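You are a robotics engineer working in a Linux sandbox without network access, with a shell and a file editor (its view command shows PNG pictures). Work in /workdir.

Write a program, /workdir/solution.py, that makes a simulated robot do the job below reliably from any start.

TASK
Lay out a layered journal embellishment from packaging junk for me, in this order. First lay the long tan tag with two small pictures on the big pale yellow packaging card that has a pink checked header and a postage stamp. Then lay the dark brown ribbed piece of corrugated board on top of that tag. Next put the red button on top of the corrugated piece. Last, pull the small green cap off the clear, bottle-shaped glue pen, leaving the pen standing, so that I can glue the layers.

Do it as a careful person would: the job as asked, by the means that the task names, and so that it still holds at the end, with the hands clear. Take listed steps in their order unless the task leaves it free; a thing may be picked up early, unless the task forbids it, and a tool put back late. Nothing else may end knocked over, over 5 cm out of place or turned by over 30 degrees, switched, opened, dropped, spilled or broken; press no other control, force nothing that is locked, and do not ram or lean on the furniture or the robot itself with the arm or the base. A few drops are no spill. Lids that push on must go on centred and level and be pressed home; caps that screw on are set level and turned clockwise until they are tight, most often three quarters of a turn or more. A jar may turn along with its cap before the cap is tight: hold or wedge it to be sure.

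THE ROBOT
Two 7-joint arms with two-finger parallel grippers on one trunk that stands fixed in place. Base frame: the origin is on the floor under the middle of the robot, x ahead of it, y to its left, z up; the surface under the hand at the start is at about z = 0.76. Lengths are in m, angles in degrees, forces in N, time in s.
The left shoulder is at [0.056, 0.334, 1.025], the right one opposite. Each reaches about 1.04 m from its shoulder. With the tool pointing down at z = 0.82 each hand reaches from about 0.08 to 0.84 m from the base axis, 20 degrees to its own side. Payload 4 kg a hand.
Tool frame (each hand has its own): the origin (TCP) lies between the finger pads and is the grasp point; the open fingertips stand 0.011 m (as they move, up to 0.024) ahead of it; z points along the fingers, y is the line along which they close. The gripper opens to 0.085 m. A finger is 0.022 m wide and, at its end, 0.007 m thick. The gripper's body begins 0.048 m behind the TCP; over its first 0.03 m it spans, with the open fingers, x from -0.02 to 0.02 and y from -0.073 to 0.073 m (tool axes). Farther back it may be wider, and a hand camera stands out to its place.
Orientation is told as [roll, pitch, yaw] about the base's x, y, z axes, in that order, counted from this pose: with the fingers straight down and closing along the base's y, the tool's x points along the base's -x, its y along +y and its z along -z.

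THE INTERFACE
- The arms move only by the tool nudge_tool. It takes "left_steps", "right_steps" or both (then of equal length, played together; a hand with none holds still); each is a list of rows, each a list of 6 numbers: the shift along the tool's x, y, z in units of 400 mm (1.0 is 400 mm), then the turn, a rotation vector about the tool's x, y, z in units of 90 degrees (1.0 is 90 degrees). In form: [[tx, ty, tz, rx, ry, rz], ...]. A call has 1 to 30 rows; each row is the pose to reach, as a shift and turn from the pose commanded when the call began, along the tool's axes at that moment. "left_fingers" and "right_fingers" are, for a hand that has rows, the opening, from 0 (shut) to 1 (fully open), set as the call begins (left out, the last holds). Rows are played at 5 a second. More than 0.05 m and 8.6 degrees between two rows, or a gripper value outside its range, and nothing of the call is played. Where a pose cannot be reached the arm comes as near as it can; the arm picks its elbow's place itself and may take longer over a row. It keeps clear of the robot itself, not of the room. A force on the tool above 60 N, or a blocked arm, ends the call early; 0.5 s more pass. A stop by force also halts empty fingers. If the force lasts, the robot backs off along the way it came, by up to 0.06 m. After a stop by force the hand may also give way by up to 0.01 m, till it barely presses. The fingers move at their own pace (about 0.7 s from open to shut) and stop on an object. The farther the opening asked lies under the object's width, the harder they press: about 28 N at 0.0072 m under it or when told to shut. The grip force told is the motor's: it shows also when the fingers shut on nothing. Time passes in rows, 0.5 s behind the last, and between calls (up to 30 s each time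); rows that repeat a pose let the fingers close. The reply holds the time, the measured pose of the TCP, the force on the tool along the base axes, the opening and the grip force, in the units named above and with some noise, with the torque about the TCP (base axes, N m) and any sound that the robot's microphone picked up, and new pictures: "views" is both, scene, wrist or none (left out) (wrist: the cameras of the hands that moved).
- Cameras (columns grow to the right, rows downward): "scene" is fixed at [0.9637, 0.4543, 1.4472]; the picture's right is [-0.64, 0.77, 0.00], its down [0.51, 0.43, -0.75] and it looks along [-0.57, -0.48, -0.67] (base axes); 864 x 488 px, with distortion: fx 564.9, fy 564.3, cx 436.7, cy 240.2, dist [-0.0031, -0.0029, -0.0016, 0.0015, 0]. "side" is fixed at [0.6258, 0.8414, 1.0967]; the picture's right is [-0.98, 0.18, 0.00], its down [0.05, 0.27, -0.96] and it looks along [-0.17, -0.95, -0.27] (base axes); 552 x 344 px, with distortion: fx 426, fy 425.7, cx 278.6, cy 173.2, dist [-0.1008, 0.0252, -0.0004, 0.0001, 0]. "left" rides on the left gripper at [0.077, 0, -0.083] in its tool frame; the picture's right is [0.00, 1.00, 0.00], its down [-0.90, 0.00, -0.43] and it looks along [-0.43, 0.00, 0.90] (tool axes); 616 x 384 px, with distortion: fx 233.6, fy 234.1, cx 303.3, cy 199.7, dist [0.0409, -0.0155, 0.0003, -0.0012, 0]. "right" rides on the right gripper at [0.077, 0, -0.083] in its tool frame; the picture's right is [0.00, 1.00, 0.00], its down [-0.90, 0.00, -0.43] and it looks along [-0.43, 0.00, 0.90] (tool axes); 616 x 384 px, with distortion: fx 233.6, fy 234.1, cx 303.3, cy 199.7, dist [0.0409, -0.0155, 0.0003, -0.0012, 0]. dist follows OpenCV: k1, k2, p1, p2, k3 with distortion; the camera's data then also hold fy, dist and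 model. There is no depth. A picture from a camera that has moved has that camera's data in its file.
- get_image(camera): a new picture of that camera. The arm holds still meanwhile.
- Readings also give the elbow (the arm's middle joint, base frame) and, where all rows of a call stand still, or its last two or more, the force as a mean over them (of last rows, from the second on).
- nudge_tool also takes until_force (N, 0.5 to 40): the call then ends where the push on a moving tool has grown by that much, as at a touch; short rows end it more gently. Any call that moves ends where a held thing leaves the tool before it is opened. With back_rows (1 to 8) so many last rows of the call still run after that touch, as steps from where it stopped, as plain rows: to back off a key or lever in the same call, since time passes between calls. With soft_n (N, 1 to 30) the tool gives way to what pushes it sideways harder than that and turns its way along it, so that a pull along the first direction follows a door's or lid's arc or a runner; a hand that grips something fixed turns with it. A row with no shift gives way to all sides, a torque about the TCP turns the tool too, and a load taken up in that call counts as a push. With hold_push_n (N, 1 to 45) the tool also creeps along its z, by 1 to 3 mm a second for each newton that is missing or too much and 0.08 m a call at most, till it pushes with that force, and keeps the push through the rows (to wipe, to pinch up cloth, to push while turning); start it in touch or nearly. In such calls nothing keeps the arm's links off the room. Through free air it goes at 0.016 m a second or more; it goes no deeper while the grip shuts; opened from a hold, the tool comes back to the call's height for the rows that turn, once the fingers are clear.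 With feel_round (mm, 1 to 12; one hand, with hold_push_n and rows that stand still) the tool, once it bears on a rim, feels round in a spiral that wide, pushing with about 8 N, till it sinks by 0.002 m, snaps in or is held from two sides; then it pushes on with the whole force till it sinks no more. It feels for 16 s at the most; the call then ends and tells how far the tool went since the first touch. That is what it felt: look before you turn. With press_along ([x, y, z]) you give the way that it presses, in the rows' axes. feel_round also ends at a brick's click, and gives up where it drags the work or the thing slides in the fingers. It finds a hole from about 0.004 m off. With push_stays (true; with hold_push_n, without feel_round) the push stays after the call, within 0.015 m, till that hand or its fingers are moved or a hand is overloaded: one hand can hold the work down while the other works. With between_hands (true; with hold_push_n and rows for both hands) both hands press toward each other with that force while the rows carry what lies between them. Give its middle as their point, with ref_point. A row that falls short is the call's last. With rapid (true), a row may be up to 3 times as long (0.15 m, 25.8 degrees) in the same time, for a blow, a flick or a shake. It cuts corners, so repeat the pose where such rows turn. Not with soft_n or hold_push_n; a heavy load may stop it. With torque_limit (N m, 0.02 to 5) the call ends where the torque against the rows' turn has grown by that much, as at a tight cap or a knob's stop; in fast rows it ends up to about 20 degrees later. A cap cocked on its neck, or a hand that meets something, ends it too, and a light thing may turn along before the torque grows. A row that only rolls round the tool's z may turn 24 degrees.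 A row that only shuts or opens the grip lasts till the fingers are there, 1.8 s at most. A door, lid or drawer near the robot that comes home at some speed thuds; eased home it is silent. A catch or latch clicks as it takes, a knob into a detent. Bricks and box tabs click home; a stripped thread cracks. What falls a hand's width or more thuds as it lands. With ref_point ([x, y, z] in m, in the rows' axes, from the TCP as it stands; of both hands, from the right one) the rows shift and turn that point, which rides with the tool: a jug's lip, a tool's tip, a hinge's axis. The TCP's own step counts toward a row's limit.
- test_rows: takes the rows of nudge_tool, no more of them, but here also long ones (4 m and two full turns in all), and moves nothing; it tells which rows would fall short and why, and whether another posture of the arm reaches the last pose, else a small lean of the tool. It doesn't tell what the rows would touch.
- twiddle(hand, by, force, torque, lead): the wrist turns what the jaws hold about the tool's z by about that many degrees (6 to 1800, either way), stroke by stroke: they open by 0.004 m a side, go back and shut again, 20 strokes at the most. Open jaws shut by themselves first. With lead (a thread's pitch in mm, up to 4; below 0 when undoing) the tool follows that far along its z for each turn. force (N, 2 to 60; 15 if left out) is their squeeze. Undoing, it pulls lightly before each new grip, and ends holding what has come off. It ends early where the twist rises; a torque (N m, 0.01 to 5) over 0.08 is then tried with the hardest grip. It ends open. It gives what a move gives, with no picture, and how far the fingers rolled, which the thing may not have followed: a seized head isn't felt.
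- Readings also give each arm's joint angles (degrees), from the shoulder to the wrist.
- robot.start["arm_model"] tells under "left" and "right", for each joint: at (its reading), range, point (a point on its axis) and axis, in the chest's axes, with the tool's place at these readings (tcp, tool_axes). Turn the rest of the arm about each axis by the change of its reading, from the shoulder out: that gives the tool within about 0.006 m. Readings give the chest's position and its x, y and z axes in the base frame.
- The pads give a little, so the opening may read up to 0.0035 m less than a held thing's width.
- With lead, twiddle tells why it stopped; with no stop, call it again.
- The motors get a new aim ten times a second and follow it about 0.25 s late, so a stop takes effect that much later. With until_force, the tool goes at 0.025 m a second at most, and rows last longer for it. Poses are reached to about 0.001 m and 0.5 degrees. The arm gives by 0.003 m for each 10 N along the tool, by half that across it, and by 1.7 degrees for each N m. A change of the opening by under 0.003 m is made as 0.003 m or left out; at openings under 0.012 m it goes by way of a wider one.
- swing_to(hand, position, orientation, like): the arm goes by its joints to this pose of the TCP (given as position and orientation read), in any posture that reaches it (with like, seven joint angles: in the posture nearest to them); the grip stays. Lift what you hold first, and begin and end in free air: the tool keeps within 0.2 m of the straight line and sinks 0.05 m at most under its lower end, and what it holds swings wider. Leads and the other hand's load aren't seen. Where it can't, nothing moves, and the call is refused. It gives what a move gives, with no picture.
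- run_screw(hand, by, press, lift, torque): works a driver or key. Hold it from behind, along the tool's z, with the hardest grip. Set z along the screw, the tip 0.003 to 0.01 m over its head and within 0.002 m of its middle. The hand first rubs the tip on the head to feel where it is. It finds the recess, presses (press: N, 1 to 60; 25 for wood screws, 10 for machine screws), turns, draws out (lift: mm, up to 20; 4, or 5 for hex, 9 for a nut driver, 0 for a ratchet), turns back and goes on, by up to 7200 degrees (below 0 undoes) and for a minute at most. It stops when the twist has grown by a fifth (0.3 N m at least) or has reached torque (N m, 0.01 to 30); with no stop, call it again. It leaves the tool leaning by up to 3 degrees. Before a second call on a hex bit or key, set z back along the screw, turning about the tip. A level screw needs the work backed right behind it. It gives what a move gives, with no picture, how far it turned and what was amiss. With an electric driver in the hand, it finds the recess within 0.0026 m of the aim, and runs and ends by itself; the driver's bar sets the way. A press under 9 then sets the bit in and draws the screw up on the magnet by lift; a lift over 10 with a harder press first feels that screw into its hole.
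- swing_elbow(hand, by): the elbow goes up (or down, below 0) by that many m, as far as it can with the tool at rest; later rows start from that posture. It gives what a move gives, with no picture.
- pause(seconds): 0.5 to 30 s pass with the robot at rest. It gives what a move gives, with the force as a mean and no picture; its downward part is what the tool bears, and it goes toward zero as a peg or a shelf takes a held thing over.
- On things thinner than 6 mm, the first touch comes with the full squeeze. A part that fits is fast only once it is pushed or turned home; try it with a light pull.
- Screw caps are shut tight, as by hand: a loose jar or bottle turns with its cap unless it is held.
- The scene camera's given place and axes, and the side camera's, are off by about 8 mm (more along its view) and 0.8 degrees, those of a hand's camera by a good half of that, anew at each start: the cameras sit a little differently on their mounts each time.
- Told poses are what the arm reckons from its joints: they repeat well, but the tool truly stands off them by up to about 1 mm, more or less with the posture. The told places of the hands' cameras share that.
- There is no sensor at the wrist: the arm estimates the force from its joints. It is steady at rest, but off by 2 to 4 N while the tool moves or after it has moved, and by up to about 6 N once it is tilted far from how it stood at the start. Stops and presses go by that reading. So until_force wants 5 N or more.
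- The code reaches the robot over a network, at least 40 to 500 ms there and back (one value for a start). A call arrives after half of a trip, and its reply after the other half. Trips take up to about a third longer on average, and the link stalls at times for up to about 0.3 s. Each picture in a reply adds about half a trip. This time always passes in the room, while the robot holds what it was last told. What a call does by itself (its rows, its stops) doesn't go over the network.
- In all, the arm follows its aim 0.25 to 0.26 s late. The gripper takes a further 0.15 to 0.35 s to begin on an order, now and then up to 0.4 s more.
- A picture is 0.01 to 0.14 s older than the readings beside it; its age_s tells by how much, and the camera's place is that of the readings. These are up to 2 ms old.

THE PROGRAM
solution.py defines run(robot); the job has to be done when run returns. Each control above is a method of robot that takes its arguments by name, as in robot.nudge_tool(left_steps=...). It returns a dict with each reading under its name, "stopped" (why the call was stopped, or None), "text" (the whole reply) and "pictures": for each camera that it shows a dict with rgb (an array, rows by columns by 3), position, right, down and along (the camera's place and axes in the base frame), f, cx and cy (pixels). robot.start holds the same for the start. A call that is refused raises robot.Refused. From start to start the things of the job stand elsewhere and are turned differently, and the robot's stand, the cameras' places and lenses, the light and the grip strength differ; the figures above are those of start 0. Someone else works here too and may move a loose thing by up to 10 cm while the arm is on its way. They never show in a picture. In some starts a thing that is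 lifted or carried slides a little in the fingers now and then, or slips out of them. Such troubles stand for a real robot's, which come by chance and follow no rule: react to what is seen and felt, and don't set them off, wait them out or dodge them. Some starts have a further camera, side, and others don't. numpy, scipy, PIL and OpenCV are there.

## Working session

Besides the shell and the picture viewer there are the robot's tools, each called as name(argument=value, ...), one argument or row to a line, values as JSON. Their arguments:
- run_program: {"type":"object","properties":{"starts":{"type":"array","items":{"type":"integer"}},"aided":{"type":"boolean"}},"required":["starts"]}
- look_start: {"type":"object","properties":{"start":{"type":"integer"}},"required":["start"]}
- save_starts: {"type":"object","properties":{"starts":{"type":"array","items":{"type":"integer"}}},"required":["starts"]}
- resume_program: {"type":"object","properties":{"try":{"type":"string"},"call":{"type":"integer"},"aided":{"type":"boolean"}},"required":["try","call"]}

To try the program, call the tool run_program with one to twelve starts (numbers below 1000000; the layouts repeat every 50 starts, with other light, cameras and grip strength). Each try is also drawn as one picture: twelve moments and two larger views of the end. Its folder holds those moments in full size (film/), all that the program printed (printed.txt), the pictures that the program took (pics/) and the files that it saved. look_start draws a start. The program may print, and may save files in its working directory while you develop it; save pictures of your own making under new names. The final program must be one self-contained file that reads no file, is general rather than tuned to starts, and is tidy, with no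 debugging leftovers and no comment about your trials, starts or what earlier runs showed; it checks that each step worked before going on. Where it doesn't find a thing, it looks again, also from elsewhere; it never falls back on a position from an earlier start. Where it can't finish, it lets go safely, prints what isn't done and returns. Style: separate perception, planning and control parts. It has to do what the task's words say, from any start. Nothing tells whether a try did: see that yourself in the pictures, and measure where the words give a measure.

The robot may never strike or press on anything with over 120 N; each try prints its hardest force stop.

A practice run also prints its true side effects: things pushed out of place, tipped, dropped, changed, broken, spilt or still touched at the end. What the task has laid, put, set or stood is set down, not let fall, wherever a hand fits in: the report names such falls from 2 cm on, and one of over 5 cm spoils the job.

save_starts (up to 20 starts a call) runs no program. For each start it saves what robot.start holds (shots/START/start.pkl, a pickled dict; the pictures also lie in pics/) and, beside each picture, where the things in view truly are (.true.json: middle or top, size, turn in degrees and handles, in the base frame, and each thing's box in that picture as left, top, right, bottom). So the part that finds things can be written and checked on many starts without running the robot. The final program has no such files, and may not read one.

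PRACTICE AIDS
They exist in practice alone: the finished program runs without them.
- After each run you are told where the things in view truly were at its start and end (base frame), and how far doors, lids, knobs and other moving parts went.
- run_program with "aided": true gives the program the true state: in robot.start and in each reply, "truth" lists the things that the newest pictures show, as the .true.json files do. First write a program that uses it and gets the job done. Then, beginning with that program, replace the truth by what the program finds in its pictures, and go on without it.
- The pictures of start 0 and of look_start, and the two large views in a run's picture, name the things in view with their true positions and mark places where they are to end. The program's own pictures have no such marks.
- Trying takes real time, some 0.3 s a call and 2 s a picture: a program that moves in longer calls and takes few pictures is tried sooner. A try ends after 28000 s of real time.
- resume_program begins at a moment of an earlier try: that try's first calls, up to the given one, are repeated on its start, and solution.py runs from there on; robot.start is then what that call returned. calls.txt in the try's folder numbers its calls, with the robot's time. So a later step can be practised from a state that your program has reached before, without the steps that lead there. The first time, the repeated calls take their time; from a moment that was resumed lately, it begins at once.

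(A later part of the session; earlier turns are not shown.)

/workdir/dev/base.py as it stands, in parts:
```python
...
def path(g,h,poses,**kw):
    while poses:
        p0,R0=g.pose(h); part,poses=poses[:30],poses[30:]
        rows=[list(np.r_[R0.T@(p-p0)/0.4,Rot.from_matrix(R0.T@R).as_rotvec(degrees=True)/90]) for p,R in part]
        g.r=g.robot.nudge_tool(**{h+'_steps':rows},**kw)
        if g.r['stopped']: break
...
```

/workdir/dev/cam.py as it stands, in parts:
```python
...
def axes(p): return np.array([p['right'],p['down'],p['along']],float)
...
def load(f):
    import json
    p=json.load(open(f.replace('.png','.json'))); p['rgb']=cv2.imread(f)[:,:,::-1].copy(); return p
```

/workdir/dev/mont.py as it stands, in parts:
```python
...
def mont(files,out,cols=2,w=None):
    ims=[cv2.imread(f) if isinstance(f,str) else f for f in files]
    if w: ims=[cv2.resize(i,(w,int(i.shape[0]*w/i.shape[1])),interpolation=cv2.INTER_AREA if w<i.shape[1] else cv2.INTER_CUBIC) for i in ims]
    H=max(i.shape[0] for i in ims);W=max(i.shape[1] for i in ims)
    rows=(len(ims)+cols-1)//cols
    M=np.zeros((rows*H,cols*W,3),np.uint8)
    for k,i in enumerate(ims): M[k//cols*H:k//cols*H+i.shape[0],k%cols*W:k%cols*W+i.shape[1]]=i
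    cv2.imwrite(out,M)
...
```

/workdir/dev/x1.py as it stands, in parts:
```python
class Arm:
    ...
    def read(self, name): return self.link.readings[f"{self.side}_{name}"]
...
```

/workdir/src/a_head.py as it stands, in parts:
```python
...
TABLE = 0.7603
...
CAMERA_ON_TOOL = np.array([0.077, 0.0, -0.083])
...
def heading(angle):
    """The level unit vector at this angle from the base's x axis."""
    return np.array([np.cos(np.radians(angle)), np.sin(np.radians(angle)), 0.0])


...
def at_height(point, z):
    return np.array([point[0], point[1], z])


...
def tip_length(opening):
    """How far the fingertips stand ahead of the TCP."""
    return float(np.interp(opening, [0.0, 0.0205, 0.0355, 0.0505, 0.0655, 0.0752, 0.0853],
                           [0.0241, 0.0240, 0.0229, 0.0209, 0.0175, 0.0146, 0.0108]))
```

```bash
cd /workdir; cat > src/b_camera.py <<'EOF'
# ======================================================================================================================
# Perception: cameras
# ======================================================================================================================

class View:
    """A picture of a hand's camera. `mount` corrects the camera's told place: a shift and a turn in its own axes."""

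    def __init__(self, picture, opening, mount):
        self.picture, self.opening = picture, opening
        self.rgb = np.asarray(picture["rgb"], np.uint8)
        told = np.array([picture["right"], picture["down"], picture["along"]], float).T
        self.axes = told @ Rotation.from_rotvec(mount[3:], degrees=True).as_matrix()
        self.position = np.asarray(picture["position"], float) + told @ mount[:3]
        self.matrix = np.array([[picture["f"], 0, picture["cx"]],
                                [0, picture.get("fy", picture["f"]), picture["cy"]], [0, 0, 1.0]])
        self.distortion = np.asarray(picture.get("dist", np.zeros(5)), float)

    def remounted(self, mount):
        return View(self.picture, self.opening, mount)

    def pixels(self, points):
        """Where these points show; those outside the lens's field get a place outside the picture."""
        local = (np.asarray(points) - self.position) @ self.axes
        depth = np.maximum(local[..., 2], 1e-6)
        x, y = np.clip(local[..., 0] / depth, -2, 2), np.clip(local[..., 1] / depth, -1.3, 1.3)
        k1, k2, p1, p2, k3 = self.distortion
        r2 = np.minimum(x * x + y * y, 3.0)
        radial = 1 + r2 * (k1 + r2 * (k2 + r2 * k3))
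        bent = np.stack([x * radial + 2 * p1 * x * y + p2 * (r2 + 2 * x * x),
                         y * radial + p1 * (r2 + 2 * y * y) + 2 * p2 * x * y], -1)
        return bent * self.matrix[[0, 1], [0, 1]] + self.matrix[:2, 2]

    def rays(self, pixels):
        flat = cv2.undistortPoints(np.asarray(pixels, float).reshape(-1, 1, 2), self.matrix, self.distortion)[:, 0]
        rays = np.c_[flat, np.ones(len(flat))] @ self.axes.T
        return rays / np.linalg.norm(rays, axis=1, keepdims=True)

    def on_plane(self, pixels, z):
        rays = self.rays(pixels)
        return self.position + rays * ((z - self.position[2]) / rays[:, 2:])

    def unhidden(self):
        """The pixels that the hand's own fingers leave free."""
        height, width = self.rgb.shape[:2]
        free = np.full((height, width), 255, np.uint8)
        free[:3] = free[-3:] = free[:, :3] = free[:, -3:] = 0
        told = View(self.picture, self.opening, np.zeros(6))
        lean = np.radians(25.5)
        to_camera = np.array([[0, 1, 0], [-np.cos(lean), 0, -np.sin(lean)], [-np.sin(lean), 0, np.cos(lean)]])
        inner, tip = self.opening / 2 - 0.005, tip_length(self.opening) + 0.005
        for side in (-1, 1):
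            for solid in ([(0.016, inner, tip), (0.016, inner + 0.018, tip), (0.024, 0.082, -0.04), (0.016, inner, -0.04)],
                          [(0.022, inner, -0.02), (0.026, 0.0, -0.045), (0.026, 0.082, -0.045)]):
                corners = np.array([(face * x, side * y, z) for x, y, z in solid for face in (-1, 1)])
                local = (corners - CAMERA_ON_TOOL) @ to_camera.T
                outline = (local / local[:, 2:]) @ told.matrix.T
                cv2.fillConvexPoly(free, cv2.convexHull(np.int32(outline[:, :2])), 0)
        return free


class Plan:
    """A view redrawn from straight above, for things that lie at height z. Rows run along x, columns along y."""

    def __init__(self, view, centre, reach, z=TABLE, cell=0.001):
        self.view, self.z, self.cell = view, z, cell
        self.origin = np.asarray(centre[:2], float) - reach
        size = np.int32(2 * np.broadcast_to(reach, 2) / cell) + 1
        self.points = self.places(np.stack(np.meshgrid(np.arange(size[1]), np.arange(size[0])), -1))
        source = view.pixels(self.points).astype(np.float32)
        self.rgb = cv2.remap(view.rgb, source, None, cv2.INTER_LINEAR).astype(np.float32)
        self.seen = cv2.remap(view.unhidden(), source, None, cv2.INTER_NEAREST) > 0

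    def places(self, cells):
        """The points of cells given as (column, row)."""
        flat = self.origin + np.asarray(cells, float)[..., ::-1] * self.cell
        return np.concatenate([flat, np.full(flat.shape[:-1] + (1,), self.z)], -1)

    def cells(self, points):
        return ((np.asarray(points)[..., :2] - self.origin) / self.cell)[..., ::-1]


def grain(plan):
    """The fine pattern of a plan, freed of shading and contrast."""
    grey = cv2.GaussianBlur(np.log(plan.rgb.mean(2) + 8), (0, 0), 1.2)
    fine = grey - cv2.GaussianBlur(grey, (0, 0), 6)
    spread = np.sqrt(cv2.GaussianBlur(fine * fine, (0, 0), 8)) + 0.01
    return np.clip(128 + 50 * fine / spread, 0, 255).astype(np.uint8)


def shared_spots(first, second):
    """The pixels of two plans' views that show the same spots."""
    both = cv2.erode(np.uint8(first.seen & second.seen), np.ones((41, 41), np.uint8))
    a, b = grain(first), grain(second)
    spots = cv2.goodFeaturesToTrack(a, 400, 0.03, 10, mask=both, blockSize=11)
    if spots is None:
        return np.zeros((0, 2)), np.zeros((0, 2))
    there, found, _ = cv2.calcOpticalFlowPyrLK(a, b, spots, None, winSize=(31, 31), maxLevel=2)
    back, _, _ = cv2.calcOpticalFlowPyrLK(b, a, there, None, winSize=(31, 31), maxLevel=2)
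    good = (found[:, 0] > 0) & (np.linalg.norm(back - spots, axis=2)[:, 0] < 0.3)
    good &= np.linalg.norm(there - spots, axis=2)[:, 0] < 25
    return first.view.pixels(first.places(spots[good, 0])), second.view.pixels(second.places(there[good, 0]))


def fit_mount(views, centre):
    """The camera's offset from its told place that makes these views of the table agree, and how many spots do."""
    mount, expected = np.zeros(6), np.array([0.004] * 3 + [0.5] * 3)
    for tolerances in ((0.003, 0.001), (0.0005,)):
        plans = [Plan(view.remounted(mount), centre, 0.25) for view in views]
        pairs = [(a.view, b.view, *shared_spots(a, b)) for a, b in combinations(plans, 2)]
        pairs = [pair for pair in pairs if len(pair[2])]
        if not pairs:
            return mount, 0

        def gaps(trial):
            return np.concatenate([(a.remounted(trial).on_plane(p, TABLE) - b.remounted(trial).on_plane(q, TABLE))[:, :2]
                                   for a, b, p, q in pairs])

        def cost(scaled):
            squares = np.sum((gaps(scaled * expected) / tolerance) ** 2, axis=1, keepdims=True) + 1e-9
            softened = gaps(scaled * expected) / tolerance * np.sqrt(np.log1p(squares) / squares)
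            return np.r_[softened.ravel(), 2 * scaled]

        for tolerance in tolerances:
            mount = least_squares(cost, mount / expected).x * expected
    return mount, int(np.sum(np.linalg.norm(gaps(mount), axis=1) < 0.001))


EOF
cat > dev/t_cal.py <<'EOF'
import pickle,sys,time
exec(open('/workdir/src/a_head.py').read()+open('/workdir/src/b_camera.py').read())
sys.path.insert(0,'/workdir/dev'); from mont import mont
np.set_printoptions(precision=2,suppress=True,linewidth=200)
ims=[]
for s in (0,1,2,3,5,6):
    out=pickle.load(open(f'/workdir/runs/014_start{s}/views.pkl','rb'))
    for side in ('left','right'):
        o=[x for x in out if x[0]==side]
        views=[View(x[1],0.0853,np.zeros(6)) for x in o]
        c=o[0][3]
        t=time.process_time(); m,n=fit_mount(views,c); t=time.process_time()-t
        sub=[fit_mount([views[i] for i in ix],c)[0] for ix in ((0,1,2),(1,2,3))]
        print(s,side,m[:3]*1000,m[3:],n,'t %.1f'%t,'sub',[(x-m)[:3]*1000 for x in sub])
        pickle.dump(m,open(f'/tmp/mount_{s}_{side}.pkl','wb'))
        if s in(0,2):
            for v in views[:3]:
                p=Plan(v.remounted(m),c,0.25); g=p.rgb.copy(); g[~p.seen]*=0.5; ims.append(g.astype(np.uint8)[:,:,::-1])
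            ims.append(np.dstack([grain(p)]*3))
mont(ims,'/tmp/m.png',4,450)
EOF
python3 dev/t_cal.py
```

```text
0 left [2.88 0.48 1.3 ] [-0.07  0.05  0.06] 551 t 3.2 sub [array([ 0.09,  0.27, -0.33]), array([-0.16, -0.11,  0.4 ])]
0 right [-7.92 -0.12  4.45] [-0.03  0.4  -0.17] 756 t 3.6 sub [array([-0.  , -0.73,  0.63]), array([-0.3 ,  0.16, -0.25])]
1 left [ 0.1   0.54 -3.99] [ 0.15  0.34 -0.07] 1031 t 5.1 sub [array([-0.31,  0.  , -0.04]), array([ 0.07, -0.06, -0.06])]
1 right [ 1.42  0.95 -9.29] [ 0.14  0.25 -0.51] 1073 t 4.5 sub [array([0.11, 0.12, 0.31]), array([ 0.07, -0.25,  0.  ])]
2 left [0.78 1.34 6.4 ] [-0.24 -0.05 -0.53] 657 t 4.1 sub [array([-0.08, -0.28,  0.27]), array([-0.07, -0.06, -0.2 ])]
2 right [-0.59  6.56 -7.37] [-0.46  0.52 -0.42] 848 t 2.9 sub [array([0.31, 0.03, 0.22]), array([-0.06, -0.5 ,  0.21])]
3 left [ 0.69 -1.84  6.5 ] [-0.22  0.06 -0.52] 893 t 3.6 sub [array([ 0.16, -0.19,  0.13]), array([ 0.09,  0.08, -0.25])]
3 right [ 0.98  1.73 -8.73] [ 0.17  0.22 -0.73] 1022 t 3.6 sub [array([-0.38, -0.07,  0.61]), array([-0.12,  0.15, -0.34])]
5 left [-2.37  3.23 -1.65] [-0.35  0.3  -1.02] 935 t 4.4 sub [array([-0.42, -0.11, -0.44]), array([-0.06, -0.19, -0.06])]
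5 right [-1.31 -0.52 -4.32] [-0.15 -0.17 -0.38] 881 t 3.5 sub [array([ 0.07, -0.17, -0.1 ]), array([-0.15,  0.01,  0.07])]
6 left [1.57 5.47 4.6 ] [-0.11  0.02 -0.16] 1429 t 5.3 sub [array([-0.04, -0.3 ,  0.03]), array([-2.86, -3.41,  3.34])]
6 right [4.41 3.89 5.86] [ 0.22  0.74 -0.97] 799 t 4.0 sub [array([ 0.12, -0.07, -1.52]), array([-0.3 , -0.22,  0.02])]
```

View /tmp/m.png

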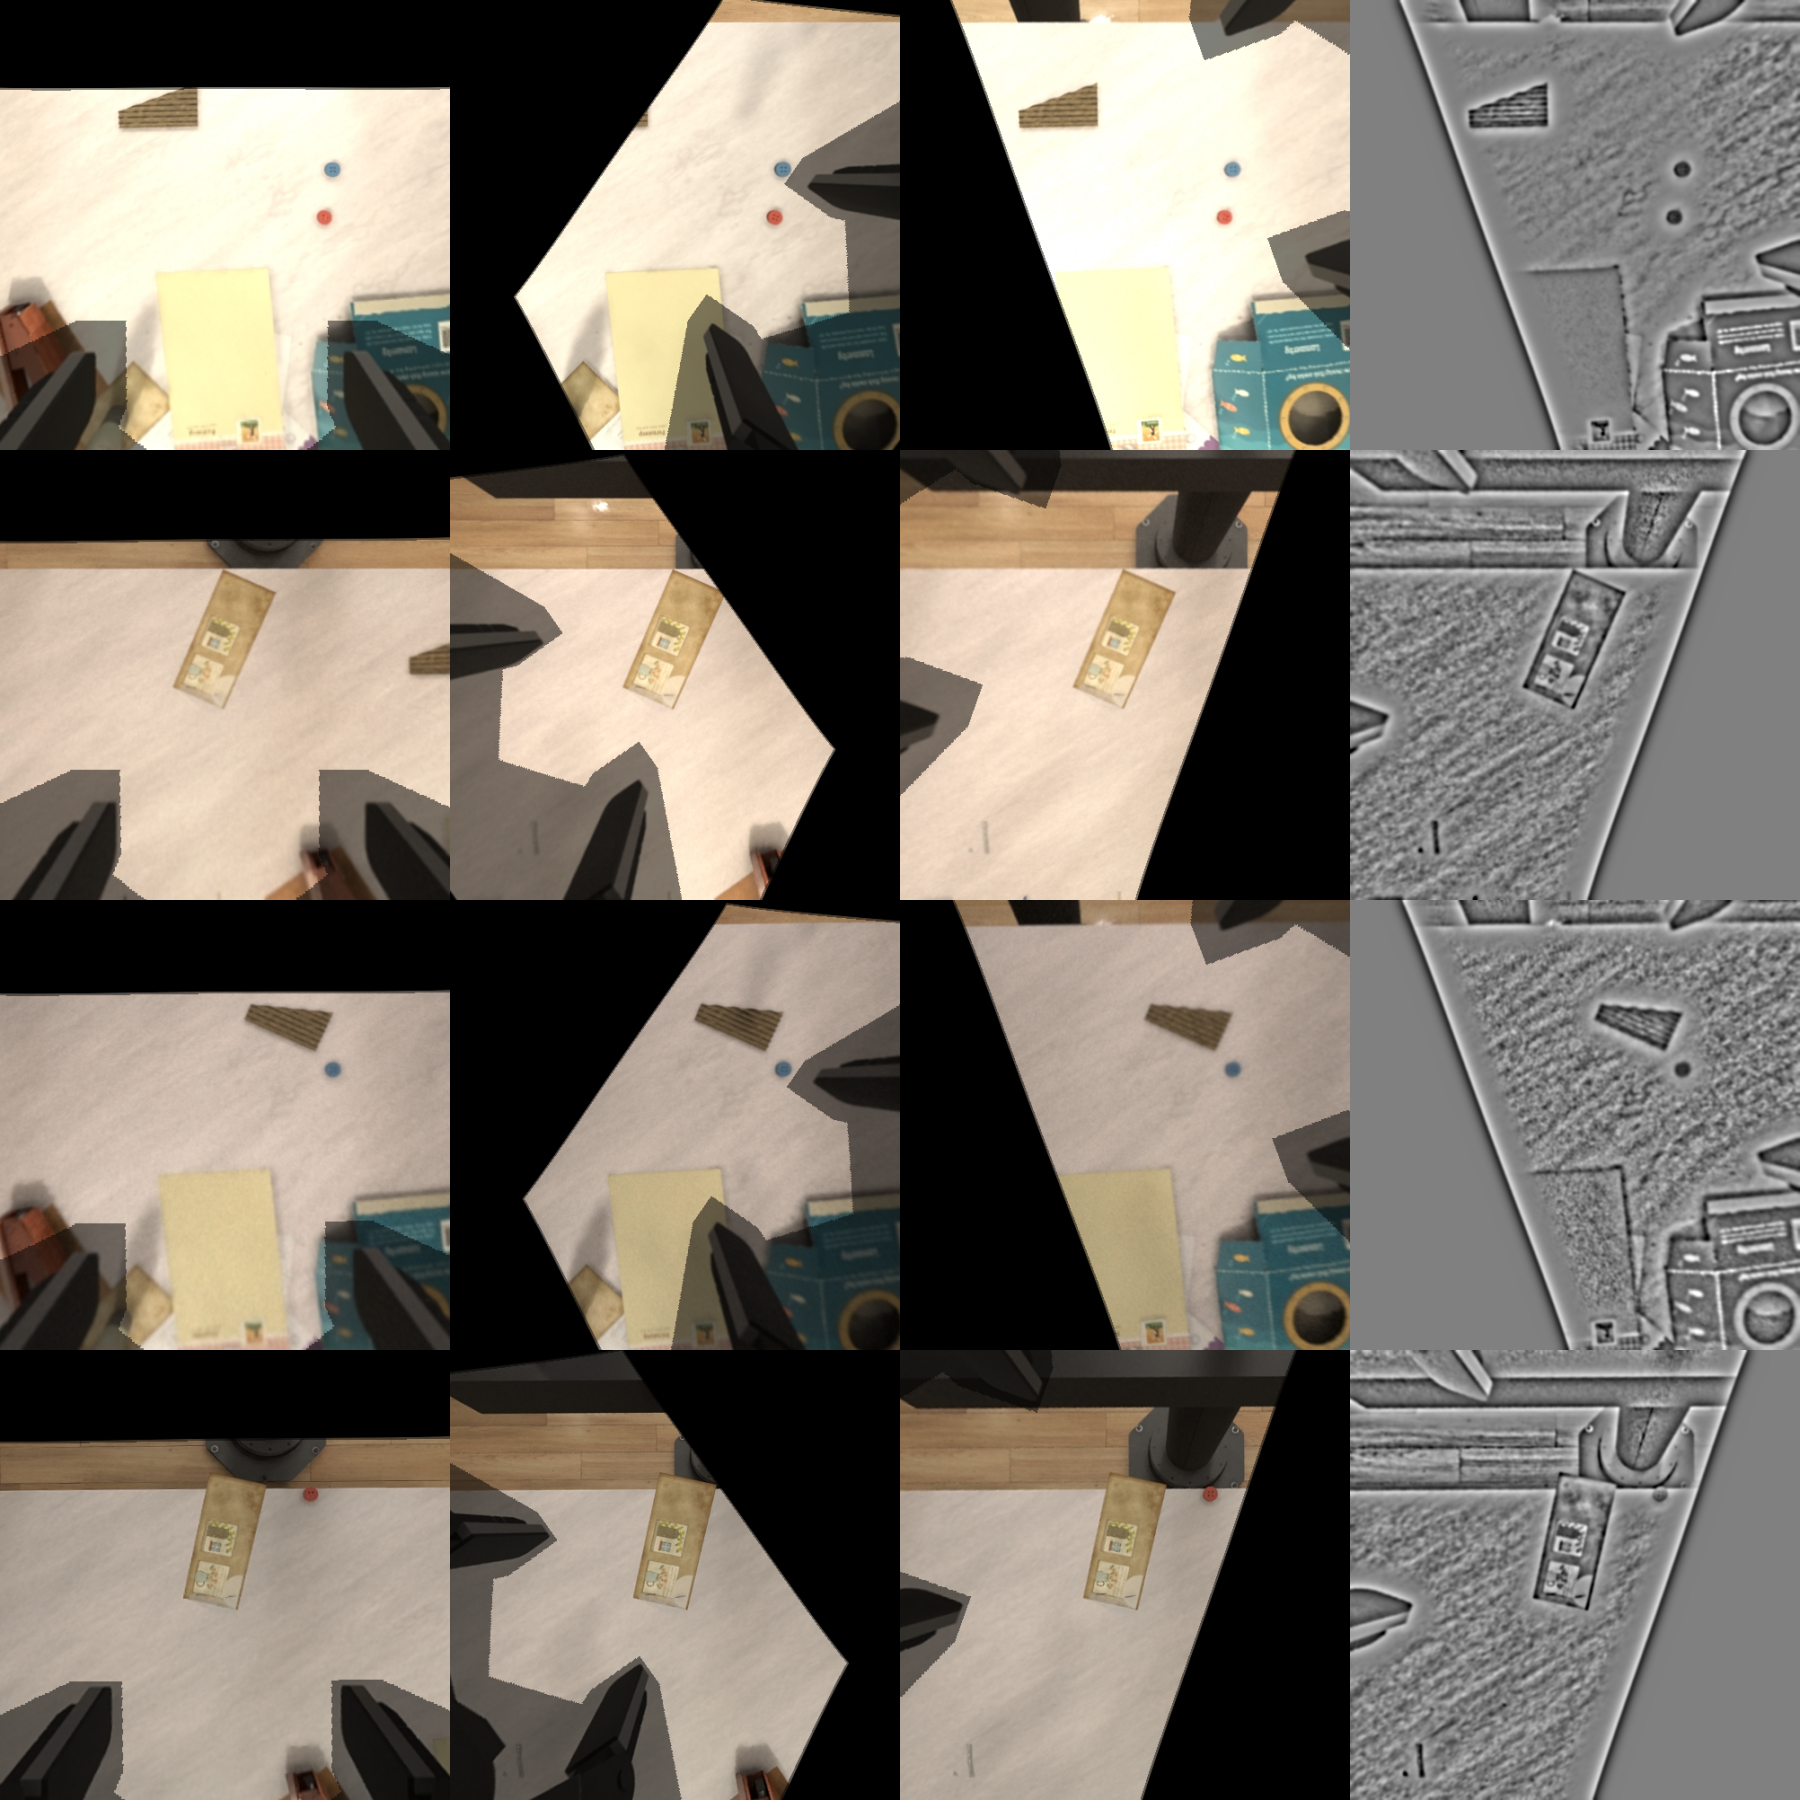

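```bash
cd /workdir; cat > dev/t_col.py <<'EOF'
import pickle,sys,json
exec(open('/workdir/src/a_head.py').read()+open('/workdir/src/b_camera.py').read())
np.set_printoptions(precision=2,suppress=True,linewidth=200)
def feats(rgb):
    L=np.log(rgb+4.); return np.stack([L[...,0]-L[...,1],L[...,1]-L[...,2],L[...,1]],-1)
st={}
def add(k,v): st.setdefault(k,[]).append(v)
for s in range(30):
    S=pickle.load(open(f'shots/{s}/start.pkl','rb'))
    T={t['name']:t for c in('scene','left','right') for t in json.load(open(f'shots/{s}/pics/000_{c}.true.json'))['things']}
    card=T['cream hang card with a checked header']; edge=card['centre'][0]-0.377
    for side in('left','right'):
        v=View(S['pictures'][side],0.0853,np.zeros(6)); p=Plan(v,[0.55,0],np.array([0.35,0.5]))
        F=feats(cv2.GaussianBlur(p.rgb,(0,0),1)); X=p.points
        tab=p.seen&(X[...,0]>edge+0.02)&(X[...,0]<edge+0.25)
        ref=np.median(F[tab],0); add('ref',ref); F=F-ref
        def rect(t,hl,hw,yaw,off=0):
            d=X-np.array(t['centre']); return p.seen&(np.abs(d@heading(yaw)-off)<hl)&(np.abs(d@heading(yaw+90))<hw)
        def stat(k,m):
            if m.sum()>60: add(k,np.r_[np.percentile(F[m],[10,50,90],axis=0).T.ravel()])
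        stat('table',tab); stat('floor',p.seen&(X[...,0]<edge-0.015)&(F[...,2]>-1))
        t=T['finished kraft tag']; stat('tag plain',rect(t,0.018,0.02,t['yaw'],-0.045)); stat('tag all',rect(t,0.068,0.025,t['yaw']))
        stat('card',rect(card,0.06,0.045,5,-0.03))
        t=T['piece of inked corrugated board']; stat('piece',rect(t,0.015,0.008,t['yaw']+90))
        for n,k in(('red button',0),('blue button',0)):
            if n in T:
                m=rect(T[n],0.02,0.02,0)
                if m.sum()>1500:
                    f=F[m]; o=np.argsort(f[:,0]*(-1 if n[0]=='r' else 1))[:130]; add(n,np.percentile(f[o],[10,50,90],axis=0).T.ravel())
for k,v in st.items():
    v=np.array(v); print(k,len(v)); print('  min',v.min(0)); print('  med',np.median(v,0)); print('  max',v.max(0))
EOF
python3 dev/t_col.py
```

```text
ref 60
  min [0.03 0.04 4.89]
  med [0.1  0.09 5.18]
  max [0.14 0.13 5.45]
table 60
  min [-0.09  0.    0.01 -0.01  0.    0.   -0.23 -0.    0.04]
  med [-0.01  0.    0.01 -0.01  0.    0.01 -0.12  0.    0.07]
  max [-0.    0.    0.08 -0.    0.    0.03 -0.06  0.    0.15]
card 52
  min [-0.04 -0.04 -0.03  0.16  0.17  0.18 -0.02  0.    0.02]
  med [-0.01 -0.    0.01  0.19  0.19  0.2   0.08  0.09  0.1 ]
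  max [0.01 0.01 0.02 0.2  0.21 0.22 0.12 0.14 0.18]
piece 59
  min [-0.01 -0.    0.09 -0.01 -0.    0.23 -1.07 -0.95 -0.86]
  med [ 0.09  0.1   0.12  0.21  0.25  0.28 -0.86 -0.75 -0.64]
  max [ 0.17  0.18  0.19  0.25  0.28  0.31 -0.68 -0.03  0.03]
red button 57
  min [ 0.31  0.43  0.55  0.05  0.08  0.1  -1.14 -1.05 -0.97]
  med [ 0.52  0.62  0.68  0.09  0.12  0.14 -0.91 -0.85 -0.74]
  max [ 0.62  0.71  0.77  0.13  0.16  0.18 -0.72 -0.64 -0.48]
blue button 50
  min [-0.34 -0.31 -0.27 -0.23 -0.22 -0.2  -0.74 -0.68 -0.65]
  med [-0.3  -0.27 -0.22 -0.21 -0.2  -0.17 -0.58 -0.55 -0.51]
  max [-0.24 -0.21 -0.15 -0.19 -0.17 -0.12 -0.49 -0.45 -0.37]
floor 47
  min [ 0.1   0.13  0.15  0.18  0.21  0.23 -0.72 -0.51 -0.37]
  med [ 0.12  0.15  0.18  0.21  0.23  0.27 -0.61 -0.45 -0.32]
  max [ 0.19  0.24  0.27  0.24  0.27  0.3  -0.51 -0.38 -0.21]
tag plain 52
  min [ 0.02  0.07  0.09  0.03  0.26  0.29 -0.47 -0.34 -0.28]
  med [ 0.07  0.09  0.11  0.25  0.28  0.31 -0.34 -0.25 -0.19]
  max [ 0.13  0.15  0.18  0.27  0.29  0.35 -0.24 -0.16 -0.05]
tag all 53
  min [-0.05  0.02  0.08  0.01  0.14  0.26 -0.44 -0.3  -0.15]
  med [ 0.    0.06  0.1   0.09  0.25  0.3  -0.32 -0.19 -0.02]
  max [ 0.07  0.1   0.16  0.25  0.29  0.33 -0.22 -0.08  0.1 ]
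```

```bash
cd /workdir; cat > dev/t_zoom.py <<'EOF'
import pickle,sys,json
exec(open('/workdir/src/a_head.py').read()+open('/workdir/src/b_camera.py').read())
sys.path.insert(0,'/workdir/dev'); from mont import mont
ims=[]
def crop(v,c,yaw,z,hl=0.09,hw=0.045,k=4000):
    u,w=np.meshgrid(np.arange(-hl,hl,1/k),np.arange(hw,-hw,-1/k))
    P=at_height(c,z)+u[...,None]*heading(yaw)+w[...,None]*heading(yaw+90)
    im=cv2.remap(v.rgb,v.pixels(P).astype(np.float32),None,cv2.INTER_CUBIC)[:,:,::-1].copy()
    for i in range(-8,9):
        x=int((hl+i*0.01)*k); cv2.line(im,(x,0),(x,12 if i else 25),(0,0,0),1)
    for i in range(-4,5):
        y=int((hw+i*0.01)*k); cv2.line(im,(0,y),(12 if i else 25,y),(0,0,0),1)
    return im
for s,(name,side,i,z) in [(0,('finished kraft tag','right',3,0.761)),(2,('finished kraft tag','right',3,0.761)),(1,('piece of inked corrugated board','left',3,0.763)),(5,('piece of inked corrugated board','left',3,0.763))]:
    out=pickle.load(open(f'/workdir/runs/014_start{s}/views.pkl','rb')); o=[x for x in out if x[0]==side][i]
    v=View(o[1],0.0853,pickle.load(open(f'/tmp/mount_{s}_{side}.pkl','rb'))); t=[t for t in o[2] if t['name']==name][0]
    ims.append(crop(v,t['centre'],t['yaw']+(78 if name[0]=='p' else 0),z))
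mont(ims,'/tmp/m.png',2,None)
EOF
python3 dev/t_zoom.py
```

```text
(no output)
```

View /tmp/m.png

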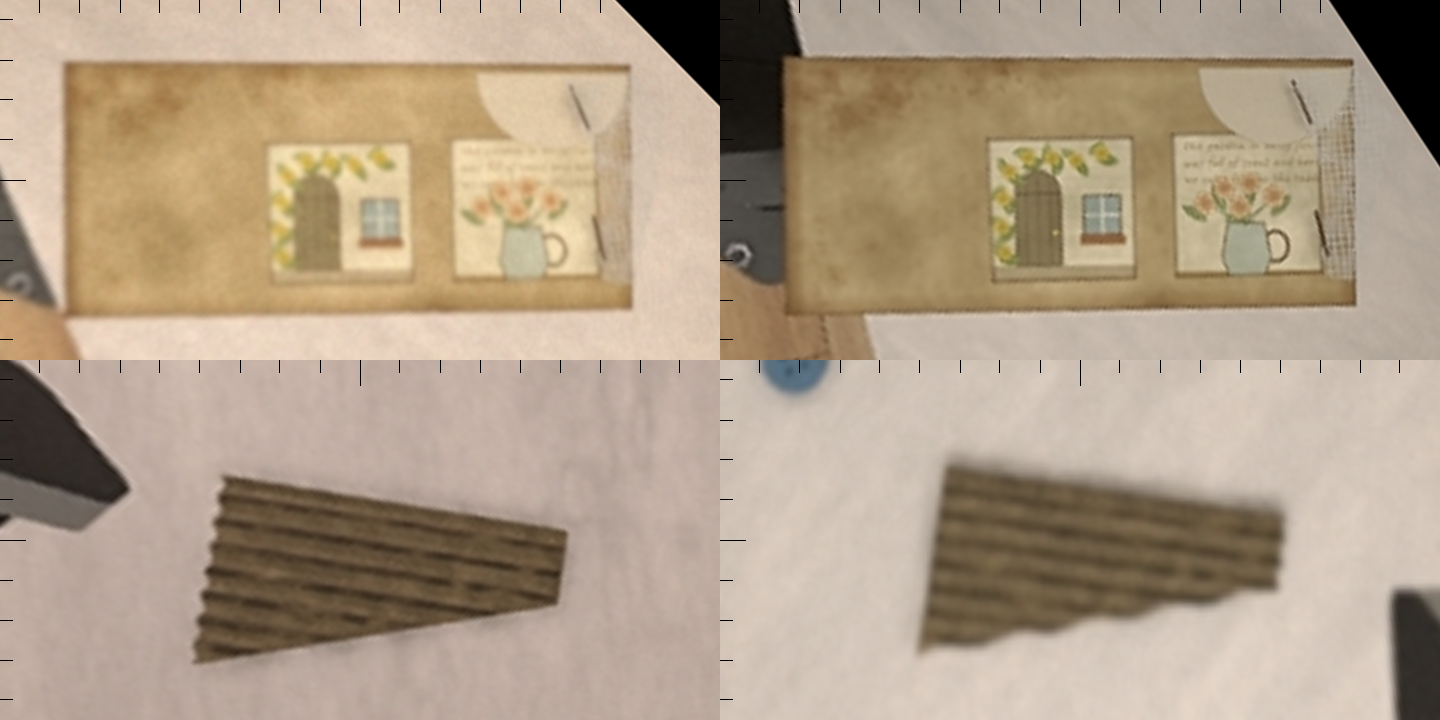

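```bash
cd /workdir; cat > dev/t_exp.py <<'EOF'
import pickle,sys,json
exec(open('/workdir/src/a_head.py').read()+open('/workdir/src/b_camera.py').read())
for s in (0,2):
    out=pickle.load(open(f'/workdir/runs/014_start{s}/views.pkl','rb'))
    for o in out[:4]:
        v=View(o[1],0.0853,pickle.load(open(f'/tmp/mount_{s}_left.pkl','rb')))
        def c(x,y):
            p=v.pixels(np.array([x,y,0.761])).astype(int); return np.median(v.rgb[p[1]-3:p[1]+4,p[0]-3:p[0]+4].reshape(-1,3),0).astype(int).tolist() if 3<p[1]<380 else None
        print(s,'table',c(0.55,0.16),c(0.48,0.15),c(0.52,0.33),'card',c(0.59,0.16),'carton',c(0.64,0.31),'mean',v.rgb.mean().round())
fr=[]
for s in range(30):
    S=pickle.load(open(f'shots/{s}/start.pkl','rb'))
    fr.append([int(100*(S['pictures'][h]['rgb'][40:200,:,k]>=253).mean()) for h in('left','right') for k in (0,1)])
print(fr)
EOF
python3 dev/t_exp.py
```

```text
0 table [255, 250, 225] [255, 255, 237] [252, 234, 211] card [255, 254, 189] carton [67, 118, 123] mean 200.0
0 table [247, 231, 208] [255, 241, 219] [223, 207, 187] card [253, 236, 176] carton [58, 105, 110] mean 194.0
0 table [255, 255, 244] [255, 255, 249] [255, 243, 219] card [255, 255, 205] carton [75, 130, 136] mean 179.0
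0 table [255, 255, 233] [255, 255, 233] [249, 230, 208] card None carton None mean 189.0
2 table [209, 191, 176] [211, 192, 179] [192, 175, 160] card [221, 199, 152] carton [54, 94, 101] mean 155.0
2 table [189, 172, 159] [190, 174, 162] [175, 159, 146] card [199, 180, 136] carton [46, 83, 89] mean 145.0
2 table [184, 167, 155] [190, 174, 162] [171, 155, 143] card [187, 168, 127] carton [46, 82, 88] mean 121.0
2 table [189, 172, 159] [205, 187, 173] [172, 156, 144] card None carton None mean 142.0
[[0, 0, 7, 0], [0, 0, 0, 0], [0, 0, 0, 0], [0, 0, 0, 0], [0, 0, 0, 0], [0, 0, 0, 0], [0, 0, 0, 0], [0, 0, 0, 0], [0, 0, 0, 0], [0, 0, 0, 0], [0, 0, 0, 0], [0, 0, 0, 0], [0, 0, 0, 0], [0, 0, 0, 0], [0, 0, 0, 0], [0, 0, 7, 0], [0, 0, 0, 0], [0, 0, 5, 0], [0, 0, 0, 0], [0, 0, 0, 0], [0, 0, 0, 0], [0, 0, 31, 2], [0, 0, 0, 0], [0, 0, 0, 0], [0, 0, 0, 0], [0, 0, 0, 0], [1, 0, 0, 0], [0, 0, 0, 0], [0, 0, 0, 0], [0, 0, 0, 0]]
```

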